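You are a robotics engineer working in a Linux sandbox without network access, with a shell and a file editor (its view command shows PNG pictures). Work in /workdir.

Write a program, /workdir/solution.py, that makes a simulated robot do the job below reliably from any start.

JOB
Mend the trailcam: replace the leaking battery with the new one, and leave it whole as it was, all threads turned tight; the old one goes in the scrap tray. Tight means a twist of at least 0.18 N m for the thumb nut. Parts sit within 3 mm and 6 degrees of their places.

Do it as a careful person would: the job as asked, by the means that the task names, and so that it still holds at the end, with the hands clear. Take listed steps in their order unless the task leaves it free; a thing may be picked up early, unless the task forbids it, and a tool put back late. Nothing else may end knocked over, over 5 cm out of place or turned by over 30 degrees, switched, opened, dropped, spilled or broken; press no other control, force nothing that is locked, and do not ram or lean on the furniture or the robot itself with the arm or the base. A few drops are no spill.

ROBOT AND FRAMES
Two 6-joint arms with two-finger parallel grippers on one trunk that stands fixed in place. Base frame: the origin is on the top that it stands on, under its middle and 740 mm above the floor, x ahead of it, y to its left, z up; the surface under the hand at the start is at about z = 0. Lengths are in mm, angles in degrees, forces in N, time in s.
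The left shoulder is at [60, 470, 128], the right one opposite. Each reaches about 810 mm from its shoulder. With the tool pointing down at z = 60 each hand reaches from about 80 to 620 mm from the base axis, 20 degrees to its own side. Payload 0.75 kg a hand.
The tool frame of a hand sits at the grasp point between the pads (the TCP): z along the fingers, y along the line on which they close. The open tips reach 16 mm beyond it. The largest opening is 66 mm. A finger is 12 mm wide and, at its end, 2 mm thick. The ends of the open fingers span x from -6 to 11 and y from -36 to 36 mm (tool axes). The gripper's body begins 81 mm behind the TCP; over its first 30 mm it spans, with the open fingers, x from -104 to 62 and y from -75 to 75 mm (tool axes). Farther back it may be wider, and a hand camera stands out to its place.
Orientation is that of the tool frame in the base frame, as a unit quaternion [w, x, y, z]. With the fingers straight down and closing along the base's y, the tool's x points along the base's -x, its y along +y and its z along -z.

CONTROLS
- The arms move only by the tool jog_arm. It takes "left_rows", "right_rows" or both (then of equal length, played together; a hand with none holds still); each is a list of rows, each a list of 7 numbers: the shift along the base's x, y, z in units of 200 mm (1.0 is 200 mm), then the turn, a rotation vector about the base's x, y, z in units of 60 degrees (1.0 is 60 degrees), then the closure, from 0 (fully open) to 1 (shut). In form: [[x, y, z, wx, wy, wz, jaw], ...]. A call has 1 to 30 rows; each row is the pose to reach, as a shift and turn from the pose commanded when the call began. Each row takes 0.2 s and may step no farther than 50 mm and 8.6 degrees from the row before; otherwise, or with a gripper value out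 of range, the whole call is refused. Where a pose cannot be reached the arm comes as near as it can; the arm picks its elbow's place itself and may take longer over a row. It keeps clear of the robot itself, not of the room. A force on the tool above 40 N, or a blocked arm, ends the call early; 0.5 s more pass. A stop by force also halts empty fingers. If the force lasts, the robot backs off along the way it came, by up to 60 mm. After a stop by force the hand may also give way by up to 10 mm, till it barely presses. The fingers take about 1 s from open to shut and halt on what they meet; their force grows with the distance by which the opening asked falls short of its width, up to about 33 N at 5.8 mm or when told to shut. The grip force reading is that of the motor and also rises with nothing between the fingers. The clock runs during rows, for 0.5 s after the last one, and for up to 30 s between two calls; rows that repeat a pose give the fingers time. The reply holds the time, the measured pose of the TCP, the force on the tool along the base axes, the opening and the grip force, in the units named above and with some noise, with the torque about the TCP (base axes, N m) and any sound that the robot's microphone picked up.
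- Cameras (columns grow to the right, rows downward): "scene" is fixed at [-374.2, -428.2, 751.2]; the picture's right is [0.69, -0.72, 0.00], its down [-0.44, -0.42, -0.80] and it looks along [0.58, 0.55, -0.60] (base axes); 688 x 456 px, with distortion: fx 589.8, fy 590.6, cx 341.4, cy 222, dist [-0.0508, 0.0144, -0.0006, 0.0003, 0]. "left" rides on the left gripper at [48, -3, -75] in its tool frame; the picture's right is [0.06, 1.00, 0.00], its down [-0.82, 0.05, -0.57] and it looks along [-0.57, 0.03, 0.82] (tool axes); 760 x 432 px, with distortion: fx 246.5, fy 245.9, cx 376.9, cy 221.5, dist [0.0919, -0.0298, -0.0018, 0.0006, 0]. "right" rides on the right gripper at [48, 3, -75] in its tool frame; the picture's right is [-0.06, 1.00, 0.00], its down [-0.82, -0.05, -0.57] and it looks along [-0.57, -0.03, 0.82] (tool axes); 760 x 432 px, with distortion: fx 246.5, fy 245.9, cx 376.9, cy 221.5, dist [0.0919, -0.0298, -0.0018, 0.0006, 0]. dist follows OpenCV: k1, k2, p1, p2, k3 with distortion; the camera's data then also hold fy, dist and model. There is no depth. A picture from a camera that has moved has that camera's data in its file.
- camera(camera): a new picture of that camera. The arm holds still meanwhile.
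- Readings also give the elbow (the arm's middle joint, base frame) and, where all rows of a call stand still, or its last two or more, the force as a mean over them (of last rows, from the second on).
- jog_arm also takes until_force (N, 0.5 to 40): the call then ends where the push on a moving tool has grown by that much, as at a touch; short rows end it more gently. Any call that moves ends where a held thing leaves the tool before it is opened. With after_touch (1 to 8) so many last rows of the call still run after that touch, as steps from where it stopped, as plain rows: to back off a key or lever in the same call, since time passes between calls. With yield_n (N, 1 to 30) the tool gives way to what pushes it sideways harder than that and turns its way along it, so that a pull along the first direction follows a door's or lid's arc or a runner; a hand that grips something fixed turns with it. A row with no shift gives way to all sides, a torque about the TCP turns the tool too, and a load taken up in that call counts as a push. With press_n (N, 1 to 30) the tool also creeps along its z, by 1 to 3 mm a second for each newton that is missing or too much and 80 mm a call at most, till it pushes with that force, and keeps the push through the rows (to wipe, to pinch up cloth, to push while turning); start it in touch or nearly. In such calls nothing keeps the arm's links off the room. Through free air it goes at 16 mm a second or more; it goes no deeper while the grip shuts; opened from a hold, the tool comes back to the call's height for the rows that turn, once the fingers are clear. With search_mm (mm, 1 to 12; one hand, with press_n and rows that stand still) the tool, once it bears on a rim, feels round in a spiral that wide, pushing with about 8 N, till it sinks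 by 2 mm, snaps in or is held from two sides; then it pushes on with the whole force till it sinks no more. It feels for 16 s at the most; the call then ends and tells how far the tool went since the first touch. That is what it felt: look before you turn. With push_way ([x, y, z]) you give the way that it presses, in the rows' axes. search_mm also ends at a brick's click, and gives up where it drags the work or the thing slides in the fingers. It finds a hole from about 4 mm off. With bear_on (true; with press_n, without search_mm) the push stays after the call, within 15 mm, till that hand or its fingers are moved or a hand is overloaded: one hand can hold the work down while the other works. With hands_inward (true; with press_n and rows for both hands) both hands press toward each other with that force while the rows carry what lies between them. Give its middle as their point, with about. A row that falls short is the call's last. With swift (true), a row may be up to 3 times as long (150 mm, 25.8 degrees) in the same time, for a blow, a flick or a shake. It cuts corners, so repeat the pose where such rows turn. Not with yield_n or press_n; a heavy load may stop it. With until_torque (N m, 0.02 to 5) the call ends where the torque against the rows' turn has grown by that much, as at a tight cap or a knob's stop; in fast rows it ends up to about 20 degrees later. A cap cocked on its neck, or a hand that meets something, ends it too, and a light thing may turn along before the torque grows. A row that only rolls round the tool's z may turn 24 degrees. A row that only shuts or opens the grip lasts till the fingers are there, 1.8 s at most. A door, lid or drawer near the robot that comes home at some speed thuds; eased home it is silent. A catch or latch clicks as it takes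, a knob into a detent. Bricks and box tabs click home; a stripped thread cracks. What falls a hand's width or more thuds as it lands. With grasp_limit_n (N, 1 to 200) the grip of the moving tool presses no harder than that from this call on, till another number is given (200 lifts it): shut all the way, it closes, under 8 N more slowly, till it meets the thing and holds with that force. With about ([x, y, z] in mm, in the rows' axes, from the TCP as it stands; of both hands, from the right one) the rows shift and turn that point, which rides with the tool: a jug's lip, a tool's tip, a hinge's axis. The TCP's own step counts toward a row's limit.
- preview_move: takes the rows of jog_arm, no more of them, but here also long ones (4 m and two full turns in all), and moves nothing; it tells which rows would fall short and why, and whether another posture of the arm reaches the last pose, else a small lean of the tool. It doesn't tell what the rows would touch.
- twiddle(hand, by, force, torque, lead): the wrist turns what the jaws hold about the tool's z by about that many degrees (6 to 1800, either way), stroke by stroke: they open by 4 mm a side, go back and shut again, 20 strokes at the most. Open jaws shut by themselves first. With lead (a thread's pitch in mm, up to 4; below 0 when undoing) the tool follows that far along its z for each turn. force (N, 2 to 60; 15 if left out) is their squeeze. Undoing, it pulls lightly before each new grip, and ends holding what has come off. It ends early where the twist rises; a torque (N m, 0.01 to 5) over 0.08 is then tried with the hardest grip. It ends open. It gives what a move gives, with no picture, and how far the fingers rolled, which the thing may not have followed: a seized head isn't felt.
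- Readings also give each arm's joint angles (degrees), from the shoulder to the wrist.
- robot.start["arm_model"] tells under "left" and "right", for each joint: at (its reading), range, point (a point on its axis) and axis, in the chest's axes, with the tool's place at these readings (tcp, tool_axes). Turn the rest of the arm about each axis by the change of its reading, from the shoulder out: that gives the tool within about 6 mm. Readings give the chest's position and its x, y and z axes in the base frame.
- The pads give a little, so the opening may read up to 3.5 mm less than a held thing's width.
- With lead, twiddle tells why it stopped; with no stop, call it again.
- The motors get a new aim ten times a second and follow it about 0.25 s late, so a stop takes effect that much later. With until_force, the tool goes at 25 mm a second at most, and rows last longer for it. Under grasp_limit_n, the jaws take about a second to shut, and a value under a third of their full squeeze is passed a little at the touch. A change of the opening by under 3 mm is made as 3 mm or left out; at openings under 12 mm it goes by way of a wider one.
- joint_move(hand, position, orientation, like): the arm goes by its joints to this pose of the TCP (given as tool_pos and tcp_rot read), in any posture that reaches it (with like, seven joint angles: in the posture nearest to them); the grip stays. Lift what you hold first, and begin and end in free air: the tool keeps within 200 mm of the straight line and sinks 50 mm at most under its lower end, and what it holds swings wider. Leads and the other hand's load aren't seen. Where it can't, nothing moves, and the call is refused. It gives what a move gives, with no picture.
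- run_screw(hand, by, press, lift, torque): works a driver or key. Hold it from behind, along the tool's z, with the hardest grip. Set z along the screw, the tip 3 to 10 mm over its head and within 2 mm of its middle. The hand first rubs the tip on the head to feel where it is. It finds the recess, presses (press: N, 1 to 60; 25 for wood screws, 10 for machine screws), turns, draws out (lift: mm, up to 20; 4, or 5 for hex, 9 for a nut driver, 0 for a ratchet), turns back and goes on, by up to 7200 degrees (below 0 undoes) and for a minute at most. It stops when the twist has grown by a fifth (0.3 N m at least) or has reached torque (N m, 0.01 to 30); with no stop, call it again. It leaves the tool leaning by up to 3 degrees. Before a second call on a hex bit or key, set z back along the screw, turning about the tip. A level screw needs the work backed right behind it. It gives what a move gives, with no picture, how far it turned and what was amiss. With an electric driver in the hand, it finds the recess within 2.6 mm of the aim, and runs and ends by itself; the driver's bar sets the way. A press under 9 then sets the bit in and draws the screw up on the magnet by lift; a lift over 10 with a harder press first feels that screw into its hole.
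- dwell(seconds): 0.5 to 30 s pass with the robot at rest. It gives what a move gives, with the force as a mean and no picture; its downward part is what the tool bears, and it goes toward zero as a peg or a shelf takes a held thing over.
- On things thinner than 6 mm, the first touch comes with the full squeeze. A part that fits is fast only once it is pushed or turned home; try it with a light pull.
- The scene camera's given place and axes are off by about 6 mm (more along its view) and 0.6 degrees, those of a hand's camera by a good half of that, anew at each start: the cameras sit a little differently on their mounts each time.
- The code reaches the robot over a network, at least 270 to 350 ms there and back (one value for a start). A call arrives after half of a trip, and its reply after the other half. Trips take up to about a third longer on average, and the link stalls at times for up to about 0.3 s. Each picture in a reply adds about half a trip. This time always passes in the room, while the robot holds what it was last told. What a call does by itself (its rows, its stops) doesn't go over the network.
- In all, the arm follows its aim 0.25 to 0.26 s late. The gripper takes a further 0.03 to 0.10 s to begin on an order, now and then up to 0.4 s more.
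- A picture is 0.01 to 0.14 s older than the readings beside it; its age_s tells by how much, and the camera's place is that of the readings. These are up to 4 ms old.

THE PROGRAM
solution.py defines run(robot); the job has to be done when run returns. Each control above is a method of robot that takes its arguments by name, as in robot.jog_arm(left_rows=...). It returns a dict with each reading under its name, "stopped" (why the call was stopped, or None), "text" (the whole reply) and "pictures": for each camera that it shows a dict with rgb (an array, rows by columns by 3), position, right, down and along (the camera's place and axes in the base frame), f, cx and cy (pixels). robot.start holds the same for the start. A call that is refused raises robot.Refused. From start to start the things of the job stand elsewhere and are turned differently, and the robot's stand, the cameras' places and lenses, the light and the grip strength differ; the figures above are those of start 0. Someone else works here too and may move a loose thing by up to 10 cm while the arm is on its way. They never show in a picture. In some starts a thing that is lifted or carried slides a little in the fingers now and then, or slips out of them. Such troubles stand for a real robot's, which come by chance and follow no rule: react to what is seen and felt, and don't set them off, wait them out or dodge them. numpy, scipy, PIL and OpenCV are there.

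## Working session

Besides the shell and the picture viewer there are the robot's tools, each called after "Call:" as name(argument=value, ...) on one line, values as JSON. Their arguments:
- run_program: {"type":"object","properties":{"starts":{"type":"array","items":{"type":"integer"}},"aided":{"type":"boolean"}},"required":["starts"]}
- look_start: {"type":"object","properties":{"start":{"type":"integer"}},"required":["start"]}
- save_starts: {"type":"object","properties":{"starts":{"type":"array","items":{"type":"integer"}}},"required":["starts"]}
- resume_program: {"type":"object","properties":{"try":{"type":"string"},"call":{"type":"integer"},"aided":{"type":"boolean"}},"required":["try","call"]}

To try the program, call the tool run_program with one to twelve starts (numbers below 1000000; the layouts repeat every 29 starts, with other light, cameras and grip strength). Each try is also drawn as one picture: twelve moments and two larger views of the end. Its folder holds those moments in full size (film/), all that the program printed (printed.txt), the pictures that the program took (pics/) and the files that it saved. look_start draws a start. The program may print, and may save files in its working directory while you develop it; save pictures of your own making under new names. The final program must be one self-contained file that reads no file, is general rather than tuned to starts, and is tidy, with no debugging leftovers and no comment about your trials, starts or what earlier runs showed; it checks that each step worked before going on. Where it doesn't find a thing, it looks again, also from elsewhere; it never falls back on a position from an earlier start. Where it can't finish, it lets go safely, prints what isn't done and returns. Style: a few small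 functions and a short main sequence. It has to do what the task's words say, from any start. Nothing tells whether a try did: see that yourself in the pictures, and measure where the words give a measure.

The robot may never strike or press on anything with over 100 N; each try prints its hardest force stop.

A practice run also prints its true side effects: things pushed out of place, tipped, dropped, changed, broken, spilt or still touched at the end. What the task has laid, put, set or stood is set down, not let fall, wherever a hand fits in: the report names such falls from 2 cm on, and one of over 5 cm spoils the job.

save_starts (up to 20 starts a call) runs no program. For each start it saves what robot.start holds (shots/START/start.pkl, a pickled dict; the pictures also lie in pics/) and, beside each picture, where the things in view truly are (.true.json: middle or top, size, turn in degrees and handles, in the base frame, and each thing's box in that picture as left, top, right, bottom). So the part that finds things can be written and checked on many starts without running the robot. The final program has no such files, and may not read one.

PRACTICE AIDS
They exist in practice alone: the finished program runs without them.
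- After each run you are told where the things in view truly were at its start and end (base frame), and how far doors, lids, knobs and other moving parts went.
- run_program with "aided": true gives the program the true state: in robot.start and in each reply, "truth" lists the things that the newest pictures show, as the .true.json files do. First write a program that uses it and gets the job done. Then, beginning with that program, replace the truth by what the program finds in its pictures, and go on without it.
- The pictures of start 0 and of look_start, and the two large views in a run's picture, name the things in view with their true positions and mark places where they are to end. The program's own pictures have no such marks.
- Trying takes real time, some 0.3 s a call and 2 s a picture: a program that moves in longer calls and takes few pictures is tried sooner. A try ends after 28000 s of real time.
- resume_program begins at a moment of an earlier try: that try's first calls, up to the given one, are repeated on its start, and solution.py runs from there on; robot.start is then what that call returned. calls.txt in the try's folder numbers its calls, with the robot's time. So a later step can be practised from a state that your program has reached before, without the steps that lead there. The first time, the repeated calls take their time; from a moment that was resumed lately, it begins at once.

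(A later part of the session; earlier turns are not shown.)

```bash
cd /workdir/dev; wc -l src/*.py wrap.py; cat src/a_geom.py src/b_vision.py src/c_things.py
```

```text
   58 src/a_geom.py
  185 src/b_vision.py
   55 src/c_things.py
  230 src/d_arm.py
  181 src/e_bench.py
  208 src/f_job.py
   63 wrap.py
  980 total
import cv2
import numpy as np
from scipy.spatial import ConvexHull
from scipy.spatial.transform import Rotation

X, Y, Z = np.eye(3)


class Failed(Exception):
    """A step that cannot be finished."""


class Stopped(Failed):
    """A move that the robot ended early."""


# ---------------------------------------------------------------- frames

def frame(at=(0, 0, 0), turn=(0, 0, 0)):
    """4x4 pose from a place and a rotation vector in degrees."""
    pose = np.eye(4)
    pose[:3, :3] = cv2.Rodrigues(np.radians(np.array(turn, float)))[0]
    pose[:3, 3] = at
    return pose


def upright(x, y, z=0.0, yaw=0.0):
    return frame((x, y, z), Z * yaw)


def raised(pose, by):
    return frame(Z * by) @ pose


def inv(pose):
    return np.linalg.inv(pose)


def apply(pose, points):
    return np.asarray(points, float) @ pose[:3, :3].T + pose[:3, 3]


def turn_between(a, b):
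    """Rotation vector (base axes, degrees) that takes pose a's axes to pose b's."""
    return Rotation.from_matrix(b[:3, :3] @ a[:3, :3].T).as_rotvec(degrees=True)


def heading(vector):
    return np.degrees(np.arctan2(vector[1], vector[0]))


def wrap(angle):
    return (angle + 180) % 360 - 180


def norm(vectors):
    return np.linalg.norm(vectors, axis=-1)

# ---------------------------------------------------------------- outlines in pictures

class Solid:
    """A convex piece of a thing, with sample points along its edges."""

    def __init__(self, corners):
        self.corners = np.array(corners, float)
        hull = ConvexHull(self.corners)
        self.planes = np.unique(hull.equations.round(6), axis=0)
        samples = []
        for i, others in enumerate(hull.neighbors):
            for j in others[others > i]:
                one, two = hull.equations[[i, j], :3]
                if one @ two < 0.9999:
                    a, b = self.corners[np.intersect1d(hull.simplices[i], hull.simplices[j])]
                    count = int(np.ceil(norm(b - a) / 1.5))
                    samples += [(a + (b - a) * (k + 0.5) / count, (b - a) / norm(b - a), one, two)
                                for k in range(count)]
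        self.samples = np.array(samples)

    def rim(self, eye):
        """Point, tangent and outward direction of the edges that bound the solid as seen from eye."""
        facing = np.einsum('nij,nj->ni', self.samples[:, 2:], eye - self.samples[:, 0]) > 0
        point, tangent, one, two = self.samples[facing[:, 0] != facing[:, 1]].transpose(1, 0, 2)
        outward = np.cross(tangent, eye - point)
        outward *= (np.sign((outward * (one + two)).sum(1)) / (norm(outward) + 1e-9))[:, None]
        return np.stack([point, tangent, outward], 1)

    def meets(self, points, eye):
        """Whether the line of sight through each point meets the solid."""
        height = self.planes[:, :3] @ eye + self.planes[:, 3]
        slope = (points - eye) @ self.planes[:, :3].T + 1e-9
        cross = -height / slope
        return np.where(slope < 0, cross, 0).max(1) < np.where(slope > 0, cross, np.inf).min(1)


def block(length, width, low, high):
    return Solid([(x * length / 2, y * width / 2, z) for x in (-1, 1) for y in (-1, 1) for z in (low, high)])


def drum(radius, low, high, centres=((0, 0),)):
    """An upright cylinder, or with several centres a block with rounded corners."""
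    return Solid([(x + radius * np.cos(a), y + radius * np.sin(a), z)
                  for x, y in centres for a in np.radians(range(0, 360, 10)) for z in (low, high)])


def sample(image, pixels):
    """Image values at pixels (any leading shape); zero outside."""
    flat = np.asarray(pixels, np.float32).reshape(-1, 2)
    padded = np.resize(flat, (len(flat) // 1000 + 1, 1000, 2))
    values = cv2.remap(image, padded, None, cv2.INTER_LINEAR).reshape(-1, *image.shape[2:])
    return values[:len(flat)].reshape(pixels.shape[:-1] + image.shape[2:])


def colour_masks(rgb):
    """Masks of the colours that matter, judged against the yellow table in the same picture."""
    logs = np.log(cv2.GaussianBlur(rgb, (0, 0), 0.8) + 6)
    warm, yellow, light = logs[..., 0] - logs[..., 1], logs[..., 1] - logs[..., 2], logs.mean(2)
    table = (yellow > min(0.3, yellow.max() - 0.1)) & (abs(warm - 0.2) < 0.25) & (light > np.median(light))
    warm, yellow, light = (tone - np.median(tone[table]) for tone in (warm, yellow, light))
    masks = {'table': (abs(warm - 0.02) < 0.13) & (abs(yellow - 0.02) < 0.22) & (light > -1.0),
             'green': (warm < -0.09) & (yellow > -0.38) & (light < -0.25),
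             'red': warm > 0.33,
             'black': (yellow < -0.28) & (light < -0.55) & (warm < 0.1),
             'silver': (yellow < -0.2) & (light > -0.55) & (warm < 0.1)}
    return {name: cv2.morphologyEx(mask.astype(np.uint8), cv2.MORPH_CLOSE, np.ones((3, 3)))
            for name, mask in masks.items()}


class View:
    """A picture with its lens. pose is the camera's place; clear masks out the fingers."""

    CHANNELS = np.array([[0.4, 1.0, 0.0], [0.45, -1.0, 1.0], [0.15, 0.0, -1.0]], np.float32)  # light, red, yellow

    def __init__(self, picture):
        self.rgb = cv2.GaussianBlur(np.asarray(picture['rgb'], np.float32), (0, 0), 0.7)
        self.focal = np.array([picture['f'], picture.get('fy', picture['f'])])
        self.centre = np.array([picture['cx'], picture['cy']])
        self.dist = np.array(picture.get('dist', np.zeros(5)), float)
        self.pose = frame(picture['position'])
        self.pose[:3, :3] = Rotation.from_matrix([picture[key] for key in ('right', 'down', 'along')]).as_matrix().T
        self.clear = np.zeros(self.rgb.shape[:2], np.uint8)
        self.clear[3:-3, 3:-3] = 1
        self.colours = colour_masks(self.rgb)

    def pixels(self, points):
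        """Pixels of points given in the camera's frame."""
        k1, k2, p1, p2, k3 = self.dist
        x, y = points[:, :2].T / np.maximum(points[:, 2], 1.0)
        r2 = np.minimum(x * x + y * y, 3.2)
        gain = 1 + r2 * (k1 + r2 * (k2 + r2 * k3))
        bent = np.c_[x * gain + 2 * p1 * x * y + p2 * (r2 + 2 * x * x),
                     y * gain + 2 * p2 * x * y + p1 * (r2 + 2 * y * y)]
        return np.clip(bent * self.focal + self.centre, -2e4, 2e4)

    def point(self, pixel, height):
        """The point at this height that a pixel shows; far off where it shows none."""
        plain = cv2.undistortPoints(((pixel - self.centre) / self.focal)[None, None], np.eye(3), self.dist)
        ray = self.pose[:3, :3] @ np.append(plain, 1)
        return self.pose[:3, 3] + ray * (height - self.pose[2, 3]) / min(ray[2], -0.01)

    def shows(self, colour, points):
        """Which of these points are in sight and have the colour."""
        return sample(self.colours[colour] & self.clear, self.pixels(apply(inv(self.pose), points))) > 0

    def outline(self, solids, to_camera):
        """Samples of a thing's silhouette, where this picture should show it."""
        eye = inv(to_camera)[:3, 3]
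        edges = np.concatenate([solid.rim(eye) for solid in solids])
        edges = edges[sample(self.clear, self.pixels(apply(to_camera, edges[:, 0]))) > 0]
        for solid in solids:
            edges = edges[~solid.meets(edges[:, 0] + 0.5 * edges[:, 2], eye)]
        return edges

    def trace(self, edges, to_camera):
        """Edge samples in the picture: pixel, unit tangent, outward unit normal, and pixels per mm of edge."""
        at = self.pixels(apply(to_camera, edges[:, 0]))
        along, outward = (self.pixels(apply(to_camera, edges[:, 0] + edges[:, k])) - at for k in (1, 2))
        size = norm(along) + 1e-9
        along /= size[:, None]
        across = along[:, ::-1] * (1, -1)
        return at, along, across * np.sign((across * outward).sum(1, keepdims=True)), size

    def match(self, edges, to_camera, span):
        """For each edge sample: the best edge pixel within span across it, its normal, strength and size."""
        at, along, across, size = self.trace(edges, to_camera)
        steps = np.arange(-span - 1.5, span + 1.6, 0.5)
        line = at[:, None] + steps[:, None] * across[:, None]
        tone = sum(sample(self.rgb, line + k * along[:, None]) for k in (-1.5, 0, 1.5)) @ self.CHANNELS / 3
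        change = tone[:, 4:] - tone[:, :-4]
        slope, free = norm(change), sample(self.clear, line) > 0
        before, here, after = slope[:, :-2], slope[:, 1:-1], slope[:, 2:]
        peak = (here >= before) & (here > after) & free[:, :-6] & free[:, 6:]
        onto_table = np.where(change[:, 1:-1, 2] > 0, 1, 0.25)
        contrast = peak * here * onto_table / (tone[..., 0].mean(1, keepdims=True) + 20)
        best = np.arange(len(at)), (contrast * np.exp(-(steps[3:-3] / span) ** 2)).argmax(1)
        refine = (after - before)[best] / np.maximum(2 * here - before - after, 1e-3)[best] / 4
        offset = steps[3:-3][best[1]] + np.clip(refine, -0.25, 0.25)
        strength = np.clip((contrast[best] - 0.04) / 0.12, 0, 1)
        return at + offset[:, None] * across, across, strength, np.minimum(size, 1.5)

    def fit(self, outline, to_camera, mean, doubt, start=None, spans=(10, 7, 5, 3, 2, 2)):
        """Finds the parameters x, of this prior mean and covariance, that lay an outline on the picture's edges.

        to_camera(x) is the thing's pose in the camera and outline(pose) its edge samples.
        Returns the share of the outline that lies on an edge, x, and the covariance of x.
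        """
        x, prior = mean if start is None else start, np.linalg.inv(doubt)
        for span in spans:
            edges = outline(to_camera(x))
            if len(edges) < 15:
                return 0.0, mean, doubt
            found, across, strength, size = self.match(edges, to_camera(x), span)
            miss, *nudged = [((self.pixels(apply(to_camera(x + nudge), edges[:, 0])) - found) * across).sum(1)
                             for nudge in np.vstack([0 * x, np.eye(len(x)) * 0.01])]
            slopes, step = (np.transpose(nudged) - miss[:, None]) / 0.01, 0 * x
            for cut in np.linspace(1.5, 0.6, 6) * span:
                weight = 0.3 * strength * size * np.clip(1 - ((miss + slopes @ step) / cut) ** 2, 0, 1) ** 2
                known = slopes.T * weight @ slopes + prior
                step = -np.linalg.solve(known, slopes.T @ (weight * miss) + prior @ (x - mean))
            x = x + step
        share = np.average((abs(miss + slopes @ step) < 1.0) & (strength > 0.2), weights=size)
        return share, x, np.linalg.inv(known)

    def likeness(self, thing, pose):
        """How well the thing's colour fills its silhouette at this pose and stays out of a ring round it."""
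        to_camera = inv(self.pose) @ pose
        shapes = [self.pixels(apply(to_camera, solid.corners)) for solid in thing.patch]
        ring = int(np.clip(7 * self.focal[0] / norm(to_camera[:3, 3]), 3, 15))
        low = np.clip(np.vstack(shapes).min(0) - ring - 1, 0, None).astype(int)
        high = np.clip(np.vstack(shapes).max(0) + ring + 2, 0, None).astype(int)
        window = np.s_[low[1]:high[1], low[0]:high[0]]
        clear, colour = self.clear[window], self.colours[thing.colour][window]
        if not clear.any():
            return 0.0
        inside = np.zeros_like(clear)
        hulls = [cv2.convexHull(np.int32((shape - low) * 8)) for shape in shapes]
        for hull in hulls:
            cv2.fillConvexPoly(inside, hull, 1, shift=3)
        around = (cv2.dilate(inside, np.ones((2 * ring + 1,) * 2)) - inside) & clear
        area = max(inside.sum(), max(map(cv2.contourArea, hulls)) / 64)
        inside &= clear
        return (inside & colour).sum() / max(inside.sum(), 0.75 * area) - (around & colour).sum() / (around.sum() + 1)


# ---------------------------------------------------------------- the things

STUD_X, STUD_TOP, CELL_PITCH, CELL_FLOOR = 56, 180, 30, 97
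BODY = [block(150, 90, 0, 3), block(133, 51.3, 3, 94), block(136, 52, 94, 125)]
NUT = [drum(13.15, 6, 16.7), drum(8, 0, 6)]
COVER = [block(136, 52, 0, 40)]
BAR = [block(126, 18, 0, 4), block(54, 12, 4, 12.5)]
CELL = [drum(13, 0, 49)]
CLOSED = BODY + [block(136, 52, 125, 165)] + [drum(13.15, 171, 181.7, [(x, 0)]) for x in (-STUD_X, STUD_X)]
TRAY = [drum(8, 0, 25, [(x, y) for x in (-47, 47) for y in (-34.5, 34.5)])]


class Thing:
    """Its frame is at the middle of its foot, x along its length. It is taken across its width."""

    def __init__(self, name, solids, colour, grip_height=0.0, seat=None):
        self.name, self.solids, self.colour, self.grip_height = name, solids, colour, grip_height
        corners = np.vstack([solid.corners for solid in solids])
        self.length, self.width, self.height = corners.max(0) - corners.min(0)
        self.round = self.length < 1.1 * self.width
        self.grip_width = self.width
        self.patch = [drum(13, 47, 49)] if solids is CELL else solids
        self.pose = self.seat = seat

    @property
    def seated(self):
        return self.seat is not None and self.pose is self.seat


def climb(view, thing, place):
    """Moves a guess [x, y, z, yaw] of a thing's place uphill in likeness."""
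    best = view.likeness(thing, upright(*place))
    ways = np.array([(1, 0, 0, 0), (0, 1, 0, 0)] + [(0, 0, 0, 1)] * (not thing.round))
    for stride in (8, 8, 8, 4, 4, 2, 2, 1):
        for way in np.vstack([ways, -ways]):
            score = view.likeness(thing, upright(*place + stride * way))
            if score > best:
                best, place = score, place + stride * way
    return best, upright(*place)


def sightings(view, thing, floor=0.0):
    """Poses at which the picture seems to show the thing standing, with their likeness, the best first."""
    patches = cv2.morphologyEx(view.colours[thing.colour] & view.clear, cv2.MORPH_OPEN, np.ones((3, 3)))
    _, _, stats, middles = cv2.connectedComponentsWithStats(patches)
    found = []
    for area, middle in zip(stats[1:, 4], middles[1:]):
        x, y, _ = at = view.point(middle, floor + thing.height / 2)
        size = area * (norm(at - view.pose[:3, 3]) / view.focal[0]) ** 2 / (thing.length * thing.width)
        if -100 < x < 650 and abs(y) < 650 and size > 0.2:
            guesses = [np.array([x, y, floor, yaw]) for yaw in range(0, 1 if thing.round else 180, 15)]
            found.append(climb(view, thing, max(guesses, key=lambda place: view.likeness(thing, upright(*place)))))
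    return sorted(found, key=lambda sighting: -sighting[0])
```

```bash
cd /workdir/dev; cat src/d_arm.py
```

```text
# ---------------------------------------------------------------- an arm

UPPER_ARM, ELBOW_BEND, FOREARM, HAND, FULL_GAP = 305.85, 11.227, 300.0, 199.7, 66.0
MOUNTS = {'left': frame((47.9, -2.9, -73.6), (-28.07, -26.43, 83.65)),
          'right': frame((48.1, 2.9, -74.8), (-26.86, -28.54, 90.21))}
FINGER_EDGE = np.array([(17.7, 19.7, -28.1), (9.0, -0.3, 16.5), (-1.3, -0.35, 16.5), (-16.7, 3.4, -32.5)])
FINGER_ROOT = np.array([(31, 70, -50), (-25, 5.4, -59), (-25, 70, -59)])
JOINT_SLACK = np.array([0.2, 0.65, 0.45, 0.1, 0.3, 0.25])
DOWN = frame(turn=X * 180)


def forward(joints):
    """The tool's pose, seen from the shoulder."""
    swing, lift, elbow, twist, wrist, roll = joints
    return (frame(turn=Z * swing) @ frame(turn=Y * (lift + ELBOW_BEND)) @ frame(Z * UPPER_ARM, Y * (elbow - ELBOW_BEND))
            @ frame(Z * FOREARM, Z * twist) @ frame(turn=Y * wrist) @ frame(Z * HAND, Z * roll))


def backward(pose):
    """The joints, elbow up, for a pose seen from the shoulder."""
    wrist = apply(pose, -Z * HAND)
    span, swing = norm(wrist), heading(wrist)
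    lean = heading((wrist[2], norm(wrist[:2])))
    upper, fore = (np.degrees(np.arccos(min(1, (a * a + span * span - b * b) / (2 * a * span))))
                   for a, b in ((UPPER_ARM, FOREARM), (FOREARM, UPPER_ARM)))
    rest = inv(frame(turn=Z * swing) @ frame(turn=Y * (lean + fore))) @ pose
    return np.array([swing, lean - upper - ELBOW_BEND, upper + fore + ELBOW_BEND, heading(rest[:2, 2]),
                     np.degrees(np.arccos(rest[2, 2])), heading((-rest[2, 0], rest[2, 1]))])


def yielding(joints, press):
    """How far the soft joints give under the arm's weight while the hand presses down with this force."""
    upper, fore = np.sin(np.radians(joints[1] + np.array([ELBOW_BEND, joints[2]])))
    return np.array([0, 1.05 * upper + 0.53 * fore - 0.05 * press * (upper + fore), (0.4 - 0.05 * press) * fore, 0, 0, 0])


def finger_outline():
    edges = []
    for side in (-1, 1):
        corners = (FINGER_EDGE + Y * FULL_GAP / 2) * (1, side, 1)
        edges += [(a + (b - a) * part, (b - a) / norm(b - a), -side * Y)
                  for a, b in zip(corners, corners[1:]) for part in np.linspace(0.1, 0.9, 24)]
    return np.array(edges)


class Arm:
    """One arm with its camera. Poses are true ones: the readings are corrected by what the pictures have shown.

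    errors holds the shift and turn of the arm's stand, the offsets of its joints, the shift and turn of its
    camera, and the shift and turn by which the reading of one picture is off.
    """

    SPREAD = np.array([30, 30, 6, 0.7, 0.7, 3] + [1, 1, 1, 3, 2.5, 2] + [0.5, 0.5, 0.7, 0.25, 0.25, 0.25]
                      + [0.2, 0.2, 0.2, 0.05, 0.05, 0.05])

    def __init__(self, robot, side):
        self.robot, self.side, self.reply = robot, side, robot.start
        self.outward = 1 if side == 'left' else -1
        self.shoulder = frame((60, 470 * self.outward, 128))
        self.errors, self.doubt = np.zeros(24), np.diag(self.SPREAD ** 2)
        self.mount = MOUNTS[side]
        self.bias, self.slack = np.zeros(6), JOINT_SLACK.copy()
        self.aim, self.jaw = None, 0.0
        self.calibrated = False
        self.load, self.hold = None, None

    def read(self, name):
        return self.reply[f'{self.side}_{name}']

    @property
    def joints(self):
        pose = frame(self.read('tool_pos'), Rotation.from_quat(np.roll(self.read('tcp_rot'), -1)).as_rotvec(True))
        return backward(inv(self.shoulder) @ pose)

    @property
    def pose(self):
        return self.stand(self.errors) @ forward(self.joints + self.errors[6:12])

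    def stand(self, errors):
        return self.shoulder @ frame(errors[:3], errors[3:6])

    def solve(self, pose):
        return backward(inv(self.stand(self.errors)) @ pose) - self.errors[6:12]

    def reaches(self, pose):
        _, _, elbow, _, wrist, roll = self.solve(pose)
        return 28 < elbow < 160 and wrist < 122 and abs(roll) < 165

    def facing(self, point, roll):
        """The pose at this point with the fingers down and the wrist at this roll."""
        return upright(*point, heading(point - self.shoulder[:3, 3]) + 180 - roll) @ DOWN

    def drawn_in(self, pose):
        """The pose, shifted toward the shoulder as far as the reach demands."""
        inward = (self.shoulder - pose)[:3, 3] * (1, 1, 0)
        shifted = (frame(inward * part) @ pose for part in np.arange(0, 0.6, 0.005))
        return next((pose for pose in shifted if self.solve(pose)[2] > 32), pose)

    def camera(self, errors, joints):
        return (self.stand(errors) @ forward(joints + errors[6:12])
                @ frame(errors[12:15] + errors[18:21], errors[15:18] + errors[21:]) @ self.mount)

    def look(self):
        view = View(self.robot.camera(camera=self.side)['pictures'][self.side])
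        view.joints = backward(inv(self.shoulder) @ view.pose @ inv(MOUNTS[self.side]))
        view.pose = self.camera(self.errors, view.joints)
        for side in (-1, 1):
            corners = (np.vstack([FINGER_EDGE, FINGER_ROOT]) + Y * self.read('finger_gap') / 2) * (1, side, 1)
            hull = cv2.convexHull(np.int32(view.pixels(apply(inv(self.mount), corners))))
            cv2.fillConvexPoly(view.clear, hull, 0)
            cv2.polylines(view.clear, [hull], True, 0, 7)
        return view

    def find_mount(self):
        """Finds where the camera sits on the hand, by the open fingers in its picture."""
        view, edges = View(self.robot.camera(camera=self.side)['pictures'][self.side]), finger_outline()
        fits = [view.fit(lambda pose: edges, lambda x: inv(frame(x[:3], x[3:]) @ MOUNTS[self.side]), np.zeros(6),
                         np.diag([8, 4, 11, 0.06, 0.06, 0.06]), np.array([a, b, 0.0, 0, 0, 0]))
                for a in (-6, -2, 2, 6) for b in (-3, 0, 3)]
        share, x, _ = max(fits, key=lambda fit: fit[0])
        if share > 0.6:
            self.mount = frame(x[:3], x[3:]) @ MOUNTS[self.side]
        return share > 0.6

    def register(self, view, solids, place):
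        """Corrects the arm's errors, and the view's pose, by a thing of known place in the picture."""
        def fit(start):
            return view.fit(lambda pose: view.outline(solids, pose), lambda x: inv(self.camera(x, view.joints)) @ place,
                            self.errors, self.doubt, start, (5, 3, 2, 2) if self.calibrated else (14, 10, 7, 5, 3, 2, 2))
        share, errors, doubt = fit(self.errors)
        if share < 0.9:
            share, errors, doubt = fit(errors)
        if share < 0.78:
            return False
        view.pose = self.camera(errors, view.joints)
        self.errors[:18], self.doubt[:18, :18] = errors[:18], doubt[:18, :18]
        self.doubt[:3, :3] += 0.01 * np.eye(3)
        return True

    def send(self, rows, **limits):
        """Plays rows of shift and turn. After a stop the commanded pose is no longer known."""
        rows = [[*map(float, shift / 200), *map(float, turn / 60), self.jaw] for shift, turn in rows]
        self.reply = self.robot.jog_arm(**{f'{self.side}_rows': rows}, **limits)
        return self.reply['stopped']

    def reset_aim(self):
        """In free air: commands the pose that holds the arm where it is, so that the command is known."""
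        joints = self.joints
        self.aim = joints - yielding(joints, 0)
        pose = self.shoulder @ forward(self.aim)
        self.reply = self.robot.joint_move(hand=self.side, position=pose[:3, 3].tolist(),
                                           orientation=np.roll(Rotation.from_matrix(pose[:3, :3]).as_quat(), 1).tolist())

    def move(self, goal, pace=30.0, press=None):
        """Goes straight to a pose, leading each joint by its sag and friction. press: the force that it is to bear."""
        start, end = self.joints, self.solve(goal)
        here, there = forward(start)[:3, 3], forward(end)[:3, 3]
        turn = abs(end - start)[[0, 3, 5]].sum() + abs((end - start)[[1, 2, 4]].sum())
        count = int(max(norm(there - here) / pace, turn / 7)) + 1
        aims, way, last = [], np.zeros(6), start
        for part in np.r_[np.linspace(0, 1, count + 1)[1:], 1, 1]:
            pose = forward(start + (end - start) * part)
            pose[:3, 3] = here + (there - here) * part
            joints = backward(pose)
            way, last = np.clip(way + (joints - last) / 0.1, -1, 1), joints
            aims.append(joints - yielding(joints, press or 0) + self.bias + way * self.slack)
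        aims.append(aims[-1] - way * self.slack)
        for part in np.array_split(aims, len(aims) // 24 + 1):
            origin, self.aim = forward(self.aim), part[-1]
            stopped = self.send([((pose - origin)[:3, 3], turn_between(origin, pose)) for pose in map(forward, part)])
            if stopped:
                raise Stopped(stopped)
        if press is None:
            short = np.clip(end - self.joints, -0.6, 0.6) * (abs(way) > 0.9)
            self.bias += 0.3 * short
            self.slack = np.clip(self.slack + 0.2 * short * way, 0.4 * JOINT_SLACK, 1.8 * JOINT_SLACK)

    def travel(self, goal):
        """Goes up, across and down to a pose, high enough for the fingers and their load to clear the trailcam."""
        height = STUD_TOP + 14 + max(18, self.load.grip_height if self.load else 0)

        def way_up(pose):
            rise = height - pose[2, 3]
            straight = max([0] + [by for by in np.linspace(0, rise, 30) if self.reaches(raised(pose, by))])
            return [raised(pose, straight)] * bool(straight > 3) + [self.drawn_in(raised(pose, rise))] * bool(rise > straight + 3)
        for pose in way_up(self.pose) + way_up(goal)[::-1] + [goal]:
            self.move(pose, 22 if self.load else 32)

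    def settle(self, goal, tip=10.0, within=0.5):
        """Brings the point that lies tip beyond the TCP onto the goal's axis. The last bit is left to the wrist,
        which is finer than the arm. Returns the goal with the slight lean that this takes."""
        point, leaned = apply(goal, Z * tip), goal
        for _ in range(8):
            self.move(leaned, 15)
            wrist = apply(self.pose, -Z * HAND)
            leaned = goal.copy()
            if norm(wrist - apply(goal, -Z * HAND)) < 2.2:
                axis = (point - wrist) / norm(point - wrist)
                leaned = frame(turn=np.degrees(np.cross(goal[:3, 2], axis))) @ goal
                leaned[:3, 3] = wrist + axis * HAND
                if norm((apply(self.pose, Z * tip) - point)[:2]) < within:
                    break
        return raised(leaned, goal[2, 3] - leaned[2, 3])

    def lower(self, goal, force, step=3.0):
        """Feels its way down toward and past the goal till it bears with this force. Returns the height left."""
        press, left = 0.0, self.pose[2, 3] - goal[2, 3]
        while press < force - step and left > -8:
            self.move(raised(goal, left - step), 1.5, press)
            gained, left = left - self.pose[2, 3] + goal[2, 3], self.pose[2, 3] - goal[2, 3]
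            press = max(0.0, press + 1.5 * (step - gained) - 1)
        return left

    def roll(self, by, pace=22.0, **limits):
        """Rolls the wrist alone; by above 0 is clockwise from above. Returns why it stopped, if it did."""
        axis = forward(self.aim)[:3, 2]
        stopped = self.send([(0 * Z, axis * angle) for angle in np.linspace(0, by, int(abs(by) / pace) + 2)[1:]], **limits)
        self.aim[5] = self.joints[5] if stopped else self.aim[5] + by
        return stopped

    def open(self, gap=FULL_GAP):
        self.jaw = float(max(0.0, 1 - gap / FULL_GAP))
        self.send([(0 * Z, 0 * Z)])

    def shut(self, force=200):
        self.jaw = 1.0
        self.send([(0 * Z, 0 * Z)], grasp_limit_n=force)
        return self.read('finger_gap')
```

```bash
cd /workdir/dev; cat src/e_bench.py src/f_job.py
```

```text
# ---------------------------------------------------------------- the bench: what stands where

def beyond(x, y, half_length, half_width):
    """Distance from a rectangle about the origin; below 0 inside it."""
    dx, dy = abs(x) - half_length, abs(y) - half_width
    return np.hypot(np.maximum(dx, 0), np.maximum(dy, 0)) + np.minimum(np.maximum(dx, dy), 0)


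def distance(thing, pose, points):
    """Level distance of points from the thing's footprint."""
    x, y, _ = apply(inv(pose), points).T
    return np.hypot(x, y) - thing.width / 2 if thing.round else beyond(x, y, thing.length / 2, thing.width / 2)


def hand_room(grip, gap, tops):
    """Level distance from the hand at this pose to the nearest of the tops that are high enough to touch it."""
    x, y, z = apply(inv(grip), tops).T
    body = beyond(x + 19, y, 85, 75)[z < -55]
    fingers = beyond(x, y, 20, np.minimum(gap / 2 + 12 - 0.45 * z, 75))[z < 19]
    return np.r_[body, fingers, 100].min()


class Bench:
    GRID = np.stack(np.meshgrid(np.arange(-100, 700, 6.0), np.arange(-600, 600, 6.0), 0), -1)
    CELLS = GRID.reshape(-1, 3)

    def __init__(self, robot):
        self.arms, self.arm = [Arm(robot, 'left'), Arm(robot, 'right')], None
        self.trailcam = Thing('trailcam', [block(136, 52, 0, 165)], 'green')
        self.tray = Thing('scrap tray', TRAY, 'red')
        self.new_cell = Thing('new battery', CELL, 'silver', 49)
        self.parts = []
        self.bare = np.zeros(len(self.CELLS), bool)

    def add_part(self, name, solids, colour, grip_height, x, z):
        self.parts.append(Thing(name, solids, colour, grip_height, self.trailcam.pose @ upright(x, 0, z)))
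        return self.parts[-1]

    def assembly(self):
        """The solids of the trailcam as it now is."""
        return BODY + [Solid(apply(inv(self.trailcam.pose) @ part.seat, solid.corners))
                       for part in self.parts if part.seated for solid in part.solids]

    def note_bare(self, view):
        self.bare |= view.shows('table', self.CELLS)

    def note_place(self, thing, pose):
        """Records where a thing stands; the table close round it hides nothing else."""
        thing.pose = pose
        self.bare |= distance(thing, pose, self.CELLS) < 12 + thing.height / 5

    def tops(self, but):
        """Points on top of all that stands on the table, but for one thing. What was never seen bare counts as tall."""
        bare = cv2.morphologyEx(np.uint8(self.bare).reshape(self.GRID.shape[:2]), cv2.MORPH_CLOSE, np.ones((3, 3)))
        tops = [self.CELLS[bare.ravel() == 0] + Z * 270]
        for thing in {self.trailcam, self.tray, self.new_cell, *self.parts} - {but}:
            if thing.pose is not None and not thing.seated:
                tops.append(self.CELLS[distance(thing, thing.pose, self.CELLS) < 3] + Z * thing.height)
        return np.vstack(tops)

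    def grip_on(self, arm, thing, pose, tops=None):
        """The handiest grip on a thing at this pose and the room round the hand there; None if out of reach."""
        tops = self.tops(thing) if tops is None else tops
        grips = [pose @ upright(0, 0, thing.grip_height, yaw) @ DOWN for yaw in range(0, 360, 15 if thing.round else 180)]
        options = [(grip, hand_room(grip, thing.width + 20, tops)) for grip in grips if arm.reaches(raised(grip, 75))]
        return max(options, key=lambda option: min(option[1], 30) - 0.03 * abs(arm.solve(option[0])[5]),
                   default=(None, -np.inf))

    def free_spot(self, thing, arms):
        """A pose on the bare table, near the trailcam, where each of these arms can get at the thing."""
        tops, spots = self.tops(thing), []
        for at in self.GRID[::3, ::3].reshape(-1, 3):
            reach = [norm((at - arm.shoulder[:3, 3])[:2]) for arm in arms]
            near = tops[norm((tops - at)[:, :2]) < 170]
            if at[0] > 40 and 220 < min(reach) and max(reach) < 550:
                for yaw in range(0, 1 if thing.round else 180, 45):
                    pose = upright(*at, heading(self.trailcam.pose[:, 0]) + yaw)
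                    margin = np.r_[distance(thing, pose, near), 70].min()
                    cost = norm(at - self.trailcam.pose[:3, 3]) + 2 * max(max(reach) - 430, 0) - 5 * margin
                    spots += [(cost, pose, near)] * bool(margin > 25)
        for room in (25, 8):
            for _, pose, near in sorted(spots, key=lambda spot: spot[0])[:300]:
                if all(self.grip_on(arm, thing, pose, near)[1] > room for arm in arms):
                    return pose
        raise Failed(f'there is no free place for the {thing.name}')

    def use(self, arm):
        """Makes this arm the one at work, with the other out of its way."""
        if self.arm not in (None, arm):
            withdraw(self.arm)
        self.arm = arm
        if arm.aim is None:
            arm.reset_aim()
            survey(self, arm)
        return arm


def withdraw(arm):
    arm.move(arm.drawn_in(raised(arm.pose, 300 - arm.pose[2, 3])))
    arm.move(arm.facing((270, 400 * arm.outward, 325), 0))


# ---------------------------------------------------------------- finding things

def look_round(arm, x, y, z=320):
    """Pictures to all sides from above this place."""
    arm.travel(arm.drawn_in(arm.facing((x, y, z), -144)))
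    views = [arm.look()]
    for roll in (-72, 0, 72, 144):
        arm.move(arm.drawn_in(arm.facing((x, y, z), roll)))
        views.append(arm.look())
    return views


def survey(bench, arm):
    """Finds the trailcam, learns the arm's errors from it, and notes the bare table, the tray and the new battery."""
    mounted = arm.find_mount()
    for x, y in ((200, 110), (300, 170), (130, 90)):
        views = look_round(arm, x, y * arm.outward)
        mounted = arm.find_mount() or mounted
        seen = [(*sighting, view) for view in views for sighting in sightings(view, bench.trailcam)[:1]]
        if mounted and any(lock_on(bench, arm, pose, view) for score, pose, view in sorted(seen, key=lambda s: -s[0])[:3]):
            break
    else:
        raise Failed('the trailcam was not found')
    for view in views:
        arm.register(view, CLOSED, bench.trailcam.pose)
    for roll in (140, 80, 25, -25, -80, -140):
        above = arm.facing(apply(bench.trailcam.pose, Z * 220), roll)
        arm.travel(arm.drawn_in(above @ frame(X * 60, Y * 4 * np.sign(roll))))
        views.append(arm.look())
        arm.register(views[-1], CLOSED, bench.trailcam.pose)
    if not any(other.calibrated for other in bench.arms):
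        bench.note_place(bench.trailcam, upright(*-arm.errors[:2]) @ bench.trailcam.pose)
        arm.errors[:2] = 0
    arm.calibrated = True
    for view in views:
        view.pose = arm.camera(arm.errors, view.joints)
        bench.note_bare(view)
    for thing in (bench.tray, bench.new_cell):
        spot(bench, thing, views)


def lock_on(bench, arm, pose, view):
    """Takes a first sighting for the trailcam, if its outline bears that out."""
    known = pose if bench.trailcam.pose is None else bench.trailcam.pose
    arm.errors[:3] = (known - pose)[:3, 3]
    if arm.register(view, CLOSED, known):
        bench.trailcam.pose = known
        return True
    arm.errors[:3] = 0
    return False


def spot(bench, thing, views):
    """Notes where these pictures show the thing standing. Returns whether they do."""
    others = [other for other in {bench.trailcam, bench.tray, bench.new_cell, *bench.parts} - {thing}
              if other.pose is not None]
    found = []
    for view in views:
        for score, pose in sightings(view, thing):
            apart = all(distance(other, other.pose, pose[:3, 3]) > 5 for other in others)
            if score > 0.5 and apart:
                found.append((score - norm((pose - view.pose)[:3, 3]) / 1000, pose))
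    if found:
        pose = max(found, key=lambda sighting: sighting[0])[1]
        if thing.pose is not None and pose[:3, 0] @ thing.pose[:3, 0] < 0:
            pose = pose @ upright(0, 0, 0, 180)
        bench.note_place(thing, pose)
    return bool(found)


def measure(arm, view, thing, spread):
    """The thing's pose by its outline, near where it is thought to be; None if the picture doesn't bear that out."""
    def posed(x):
        return thing.pose @ frame(x[:3] + Z * (thing.height - 6), x[3:]) @ frame(-Z * (thing.height - 6))
    share, x, _ = view.fit(lambda pose: view.outline(thing.solids, pose), lambda x: inv(view.pose) @ posed(x),
                           np.zeros(6), np.diag(np.square(spread)))
    return posed(x) if share > 0.6 else None


# ---------------------------------------------------------------- taking and putting

def close_on(arm, thing):
    """Shuts the fingers on the thing and records how it lies in them."""
    gap = arm.shut()
    if not thing.grip_width - 4 < gap < thing.grip_width + 3:
        raise Failed(f'the fingers did not close on the {thing.name}')
    arm.load, arm.hold = thing, inv(arm.pose) @ thing.pose


def let_go(arm):
    thing, arm.load = arm.load, None
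    arm.move(arm.pose, press=0)
    arm.open(thing.grip_width + 14)
    arm.move(raised(arm.pose, thing.height - thing.grip_height + 30), 8)


def reach_down(arm, thing, grip):
    """Brings the open fingers down round the thing."""
    above = thing.height - thing.grip_height + 22
    arm.open(thing.grip_width + 20)
    arm.move(raised(arm.settle(raised(grip, above), within=0.8), -above), 6)
    arm.settle(grip, within=0.8)


def over_seat(bench, arm, part, roll=0):
    if part.width > 26.1 and part.round:
        return arm.facing(apply(part.seat, Z * part.grip_height), roll)
    grips = [part.seat @ upright(0, 0, part.grip_height, yaw) @ DOWN for yaw in (0, 180)]
    return min(grips, key=lambda grip: abs(arm.solve(grip)[5]))


def unscrew(bench, arm, nut):
    grip = over_seat(bench, arm, nut, 150)
    arm.travel(raised(grip, 27))
    reach_down(arm, nut, grip)
    for stroke in range(1, 16):
        close_on(arm, nut)
        arm.roll(-300)
        held = arm.pose
        arm.move(raised(held, 3), press=-6)
        if (arm.pose - held)[2, 3] > 2.5:
            return arm.move(raised(held, 22), 4, 0)
        arm.move(held, press=0)
        arm.open(nut.width + 12)
        arm.roll(300)
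        arm.settle(raised(grip, min(0.83 * stroke, 6)), within=0.8)
    raise Failed('a thumb nut does not come off')


def take_out(bench, arm, part):
    grip = over_seat(bench, arm, part)
    arm.open(part.grip_width + 20)
    arm.travel(raised(grip, part.height - part.grip_height + 30))
    reach_down(arm, part, grip)
    arm.look()
    close_on(arm, part)
    arm.look()
    held = arm.pose
    for press in (-4, -12, -20, -26):
        arm.move(raised(held, 3), press=press)
        if (arm.pose - held)[2, 3] > 4:
            break
    for rise in (12, 24, 36, 48):
        arm.move(raised(held, rise), 3, 0)
    arm.look()


def check_hold(arm):
    """Measures how the load lies in the fingers."""
    view = arm.look()
    tool = view.pose @ inv(frame(arm.errors[12:15], arm.errors[15:18]) @ arm.mount)
    arm.load.pose = tool @ arm.hold
    pose = measure(arm, view, arm.load, [2, 0.5, 2, 0.5, 2, 0.5])
    if pose is not None:
        arm.hold = inv(tool) @ pose


def set_down(bench, arm, pose):
    thing = arm.load
    thing.pose = None
    grip, _ = bench.grip_on(arm, thing, pose)
    arm.travel(raised(grip, 30))
    check_hold(arm)
    arm.move(raised(grip, 7), 8)
    arm.lower(grip, 8)
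    there = arm.pose @ arm.hold
    let_go(arm)
    bench.note_place(thing, upright(*there[:2, 3], pose[2, 3], heading(there[:, 0])))


def pick_up(bench, arm, thing):
    for _ in range(4):
        grip, _ = bench.grip_on(arm, thing, thing.pose)
        arm.open()
        arm.travel(raised(grip, 70))
        before = thing.pose
        if not spot(bench, thing, [arm.look()]):
            spot(bench, thing, look_round(arm, *before[:2, 3], 260))
        elif norm((thing.pose - before)[:3, 3]) < 20:
            grip, _ = bench.grip_on(arm, thing, thing.pose)
            arm.move(raised(grip, 32), 12)
            pose = measure(arm, arm.look(), thing, [4, 4, 2, 0.3, 0.3, 0.01 if thing.round else 4])
            if pose is not None:
                thing.pose = upright(*pose[:3, 3], heading(pose[:, 0]))
                grip, _ = bench.grip_on(arm, thing, thing.pose)
                if thing.round:
                    thing.pose = grip @ DOWN @ frame(-Z * thing.grip_height)
                reach_down(arm, thing, grip)
                arm.look()
                close_on(arm, thing)
                arm.move(raised(arm.pose, 60), 10)
                return check_hold(arm)
    raise Failed(f'the {thing.name} was not found')


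def insert(bench, arm, part, entry, done, force):
    """Lowers the held part onto its seat, which it starts to enter at this height above it."""
    turn = over_seat(bench, arm, part, -150) @ arm.hold
    yaw = heading((inv(part.seat) @ turn)[:, 0])
    goal = part.seat @ upright(0, 0, 0, yaw if part.round else 180 * round(yaw / 180)) @ inv(arm.hold)
    arm.travel(raised(goal, entry + 10))
    check_hold(arm)
    for dx, dy in [(0, 0), (1, 0), (-1, 0), (0, 1), (0, -1), (1, 1), (-1, -1), (-1, 1), (1, -1)]:
        aim = raised(arm.settle(frame((1.3 * dx, 1.3 * dy, entry + 3)) @ goal, part.grip_height), -entry - 3)
        left = arm.lower(aim, force)
        arm.look()
        if left < done:
            return aim
        arm.move(raised(aim, entry + 3), 3, 0)
    raise Failed(f'the {part.name} does not go in')


def screw_on(bench, arm, nut):
    grip = over_seat(bench, arm, nut, -150)
    insert(bench, arm, nut, STUD_TOP - 165, 10, 9)
    for stroke in range(1, 14):
        arm.move(arm.pose, press=4)
        if arm.roll(300, 15, until_torque=0.14):
            break
        if stroke < 3:
            held = arm.pose
            arm.move(raised(held, 3), press=-6)
            arm.move(held, press=0)
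        arm.move(arm.pose, press=0)
        arm.open(nut.width + 12)
        arm.roll(-300)
        arm.settle(raised(grip, max(6.5 - 0.83 * stroke, 0)), within=0.8)
        arm.shut(12)
    arm.send([(0 * Z, 0 * Z)] * 3)
    arm.open(nut.width + 12)
    arm.roll(-100 - arm.joints[5])
    arm.settle(over_seat(bench, arm, nut, -100), within=0.8)
    arm.shut()
    for _ in range(25):
        arm.roll(2, 1)
        arm.send([(0 * Z, 0 * Z)] * 3)
        if arm.read('ft_torque')[2] > 0.33:
            break
    let_go(arm)
    arm.reset_aim()


def inspect(bench, arm):
    arm.open()
    for yaw in (0, 90):
        above = over_seat(bench, arm, bench.cover) @ frame(turn=-Z * yaw)
        arm.travel(arm.drawn_in(raised(above, 215 - above[2, 3]) @ frame(X * 50)))
        arm.register(arm.look(), bench.assembly(), bench.trailcam.pose)


def run(robot):
    bench = Bench(robot)
    bench.use(bench.arms[0])
    if bench.new_cell.pose is None:
        bench.use(bench.arms[1])
    arm = bench.use(min(bench.arms, key=lambda arm: norm((arm.shoulder - bench.trailcam.pose)[:2, 3])))
    nuts = [bench.add_part('thumb nut', NUT, 'black', 20, x, 165) for x in (STUD_X, -STUD_X)]
    cover = bench.cover = bench.add_part('cover', COVER, 'green', 35, 0, 125)
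    bar = bench.add_part('contact bar', BAR, 'red', 22.5, 0, 147)
    bar.grip_width = 12
    cells = [bench.add_part('battery', CELL, 'silver', 50, x, CELL_FLOOR) for x in (-CELL_PITCH, 0, CELL_PITCH)]
    for nut in nuts:
        unscrew(bench, arm, nut)
        arm.hold = inv(upright(0, 0, nut.grip_height) @ DOWN)
        set_down(bench, arm, bench.free_spot(nut, [arm]))
    for part in (cover, bar):
        inspect(bench, arm)
        take_out(bench, arm, part)
        set_down(bench, arm, bench.free_spot(part, [arm]))
    inspect(bench, arm)
    take_out(bench, arm, cells[1])
    set_down(bench, arm, raised(bench.tray.pose, 4))
    inspect(bench, arm)
    bench.new_cell.seat = cells[1].seat
    bench.parts.append(bench.new_cell)
    for part, entry in ((bench.new_cell, 52), (bar, 33), (cover, 55)):
        pick_up(bench, arm, part)
        insert(bench, arm, part, entry, 2.5, 14)
        let_go(arm)
        part.pose = part.seat
        inspect(bench, arm)
    for nut in nuts:
        pick_up(bench, arm, nut)
        screw_on(bench, arm, nut)
        nut.pose = nut.seat
    inspect(bench, arm)
    withdraw(arm)
```

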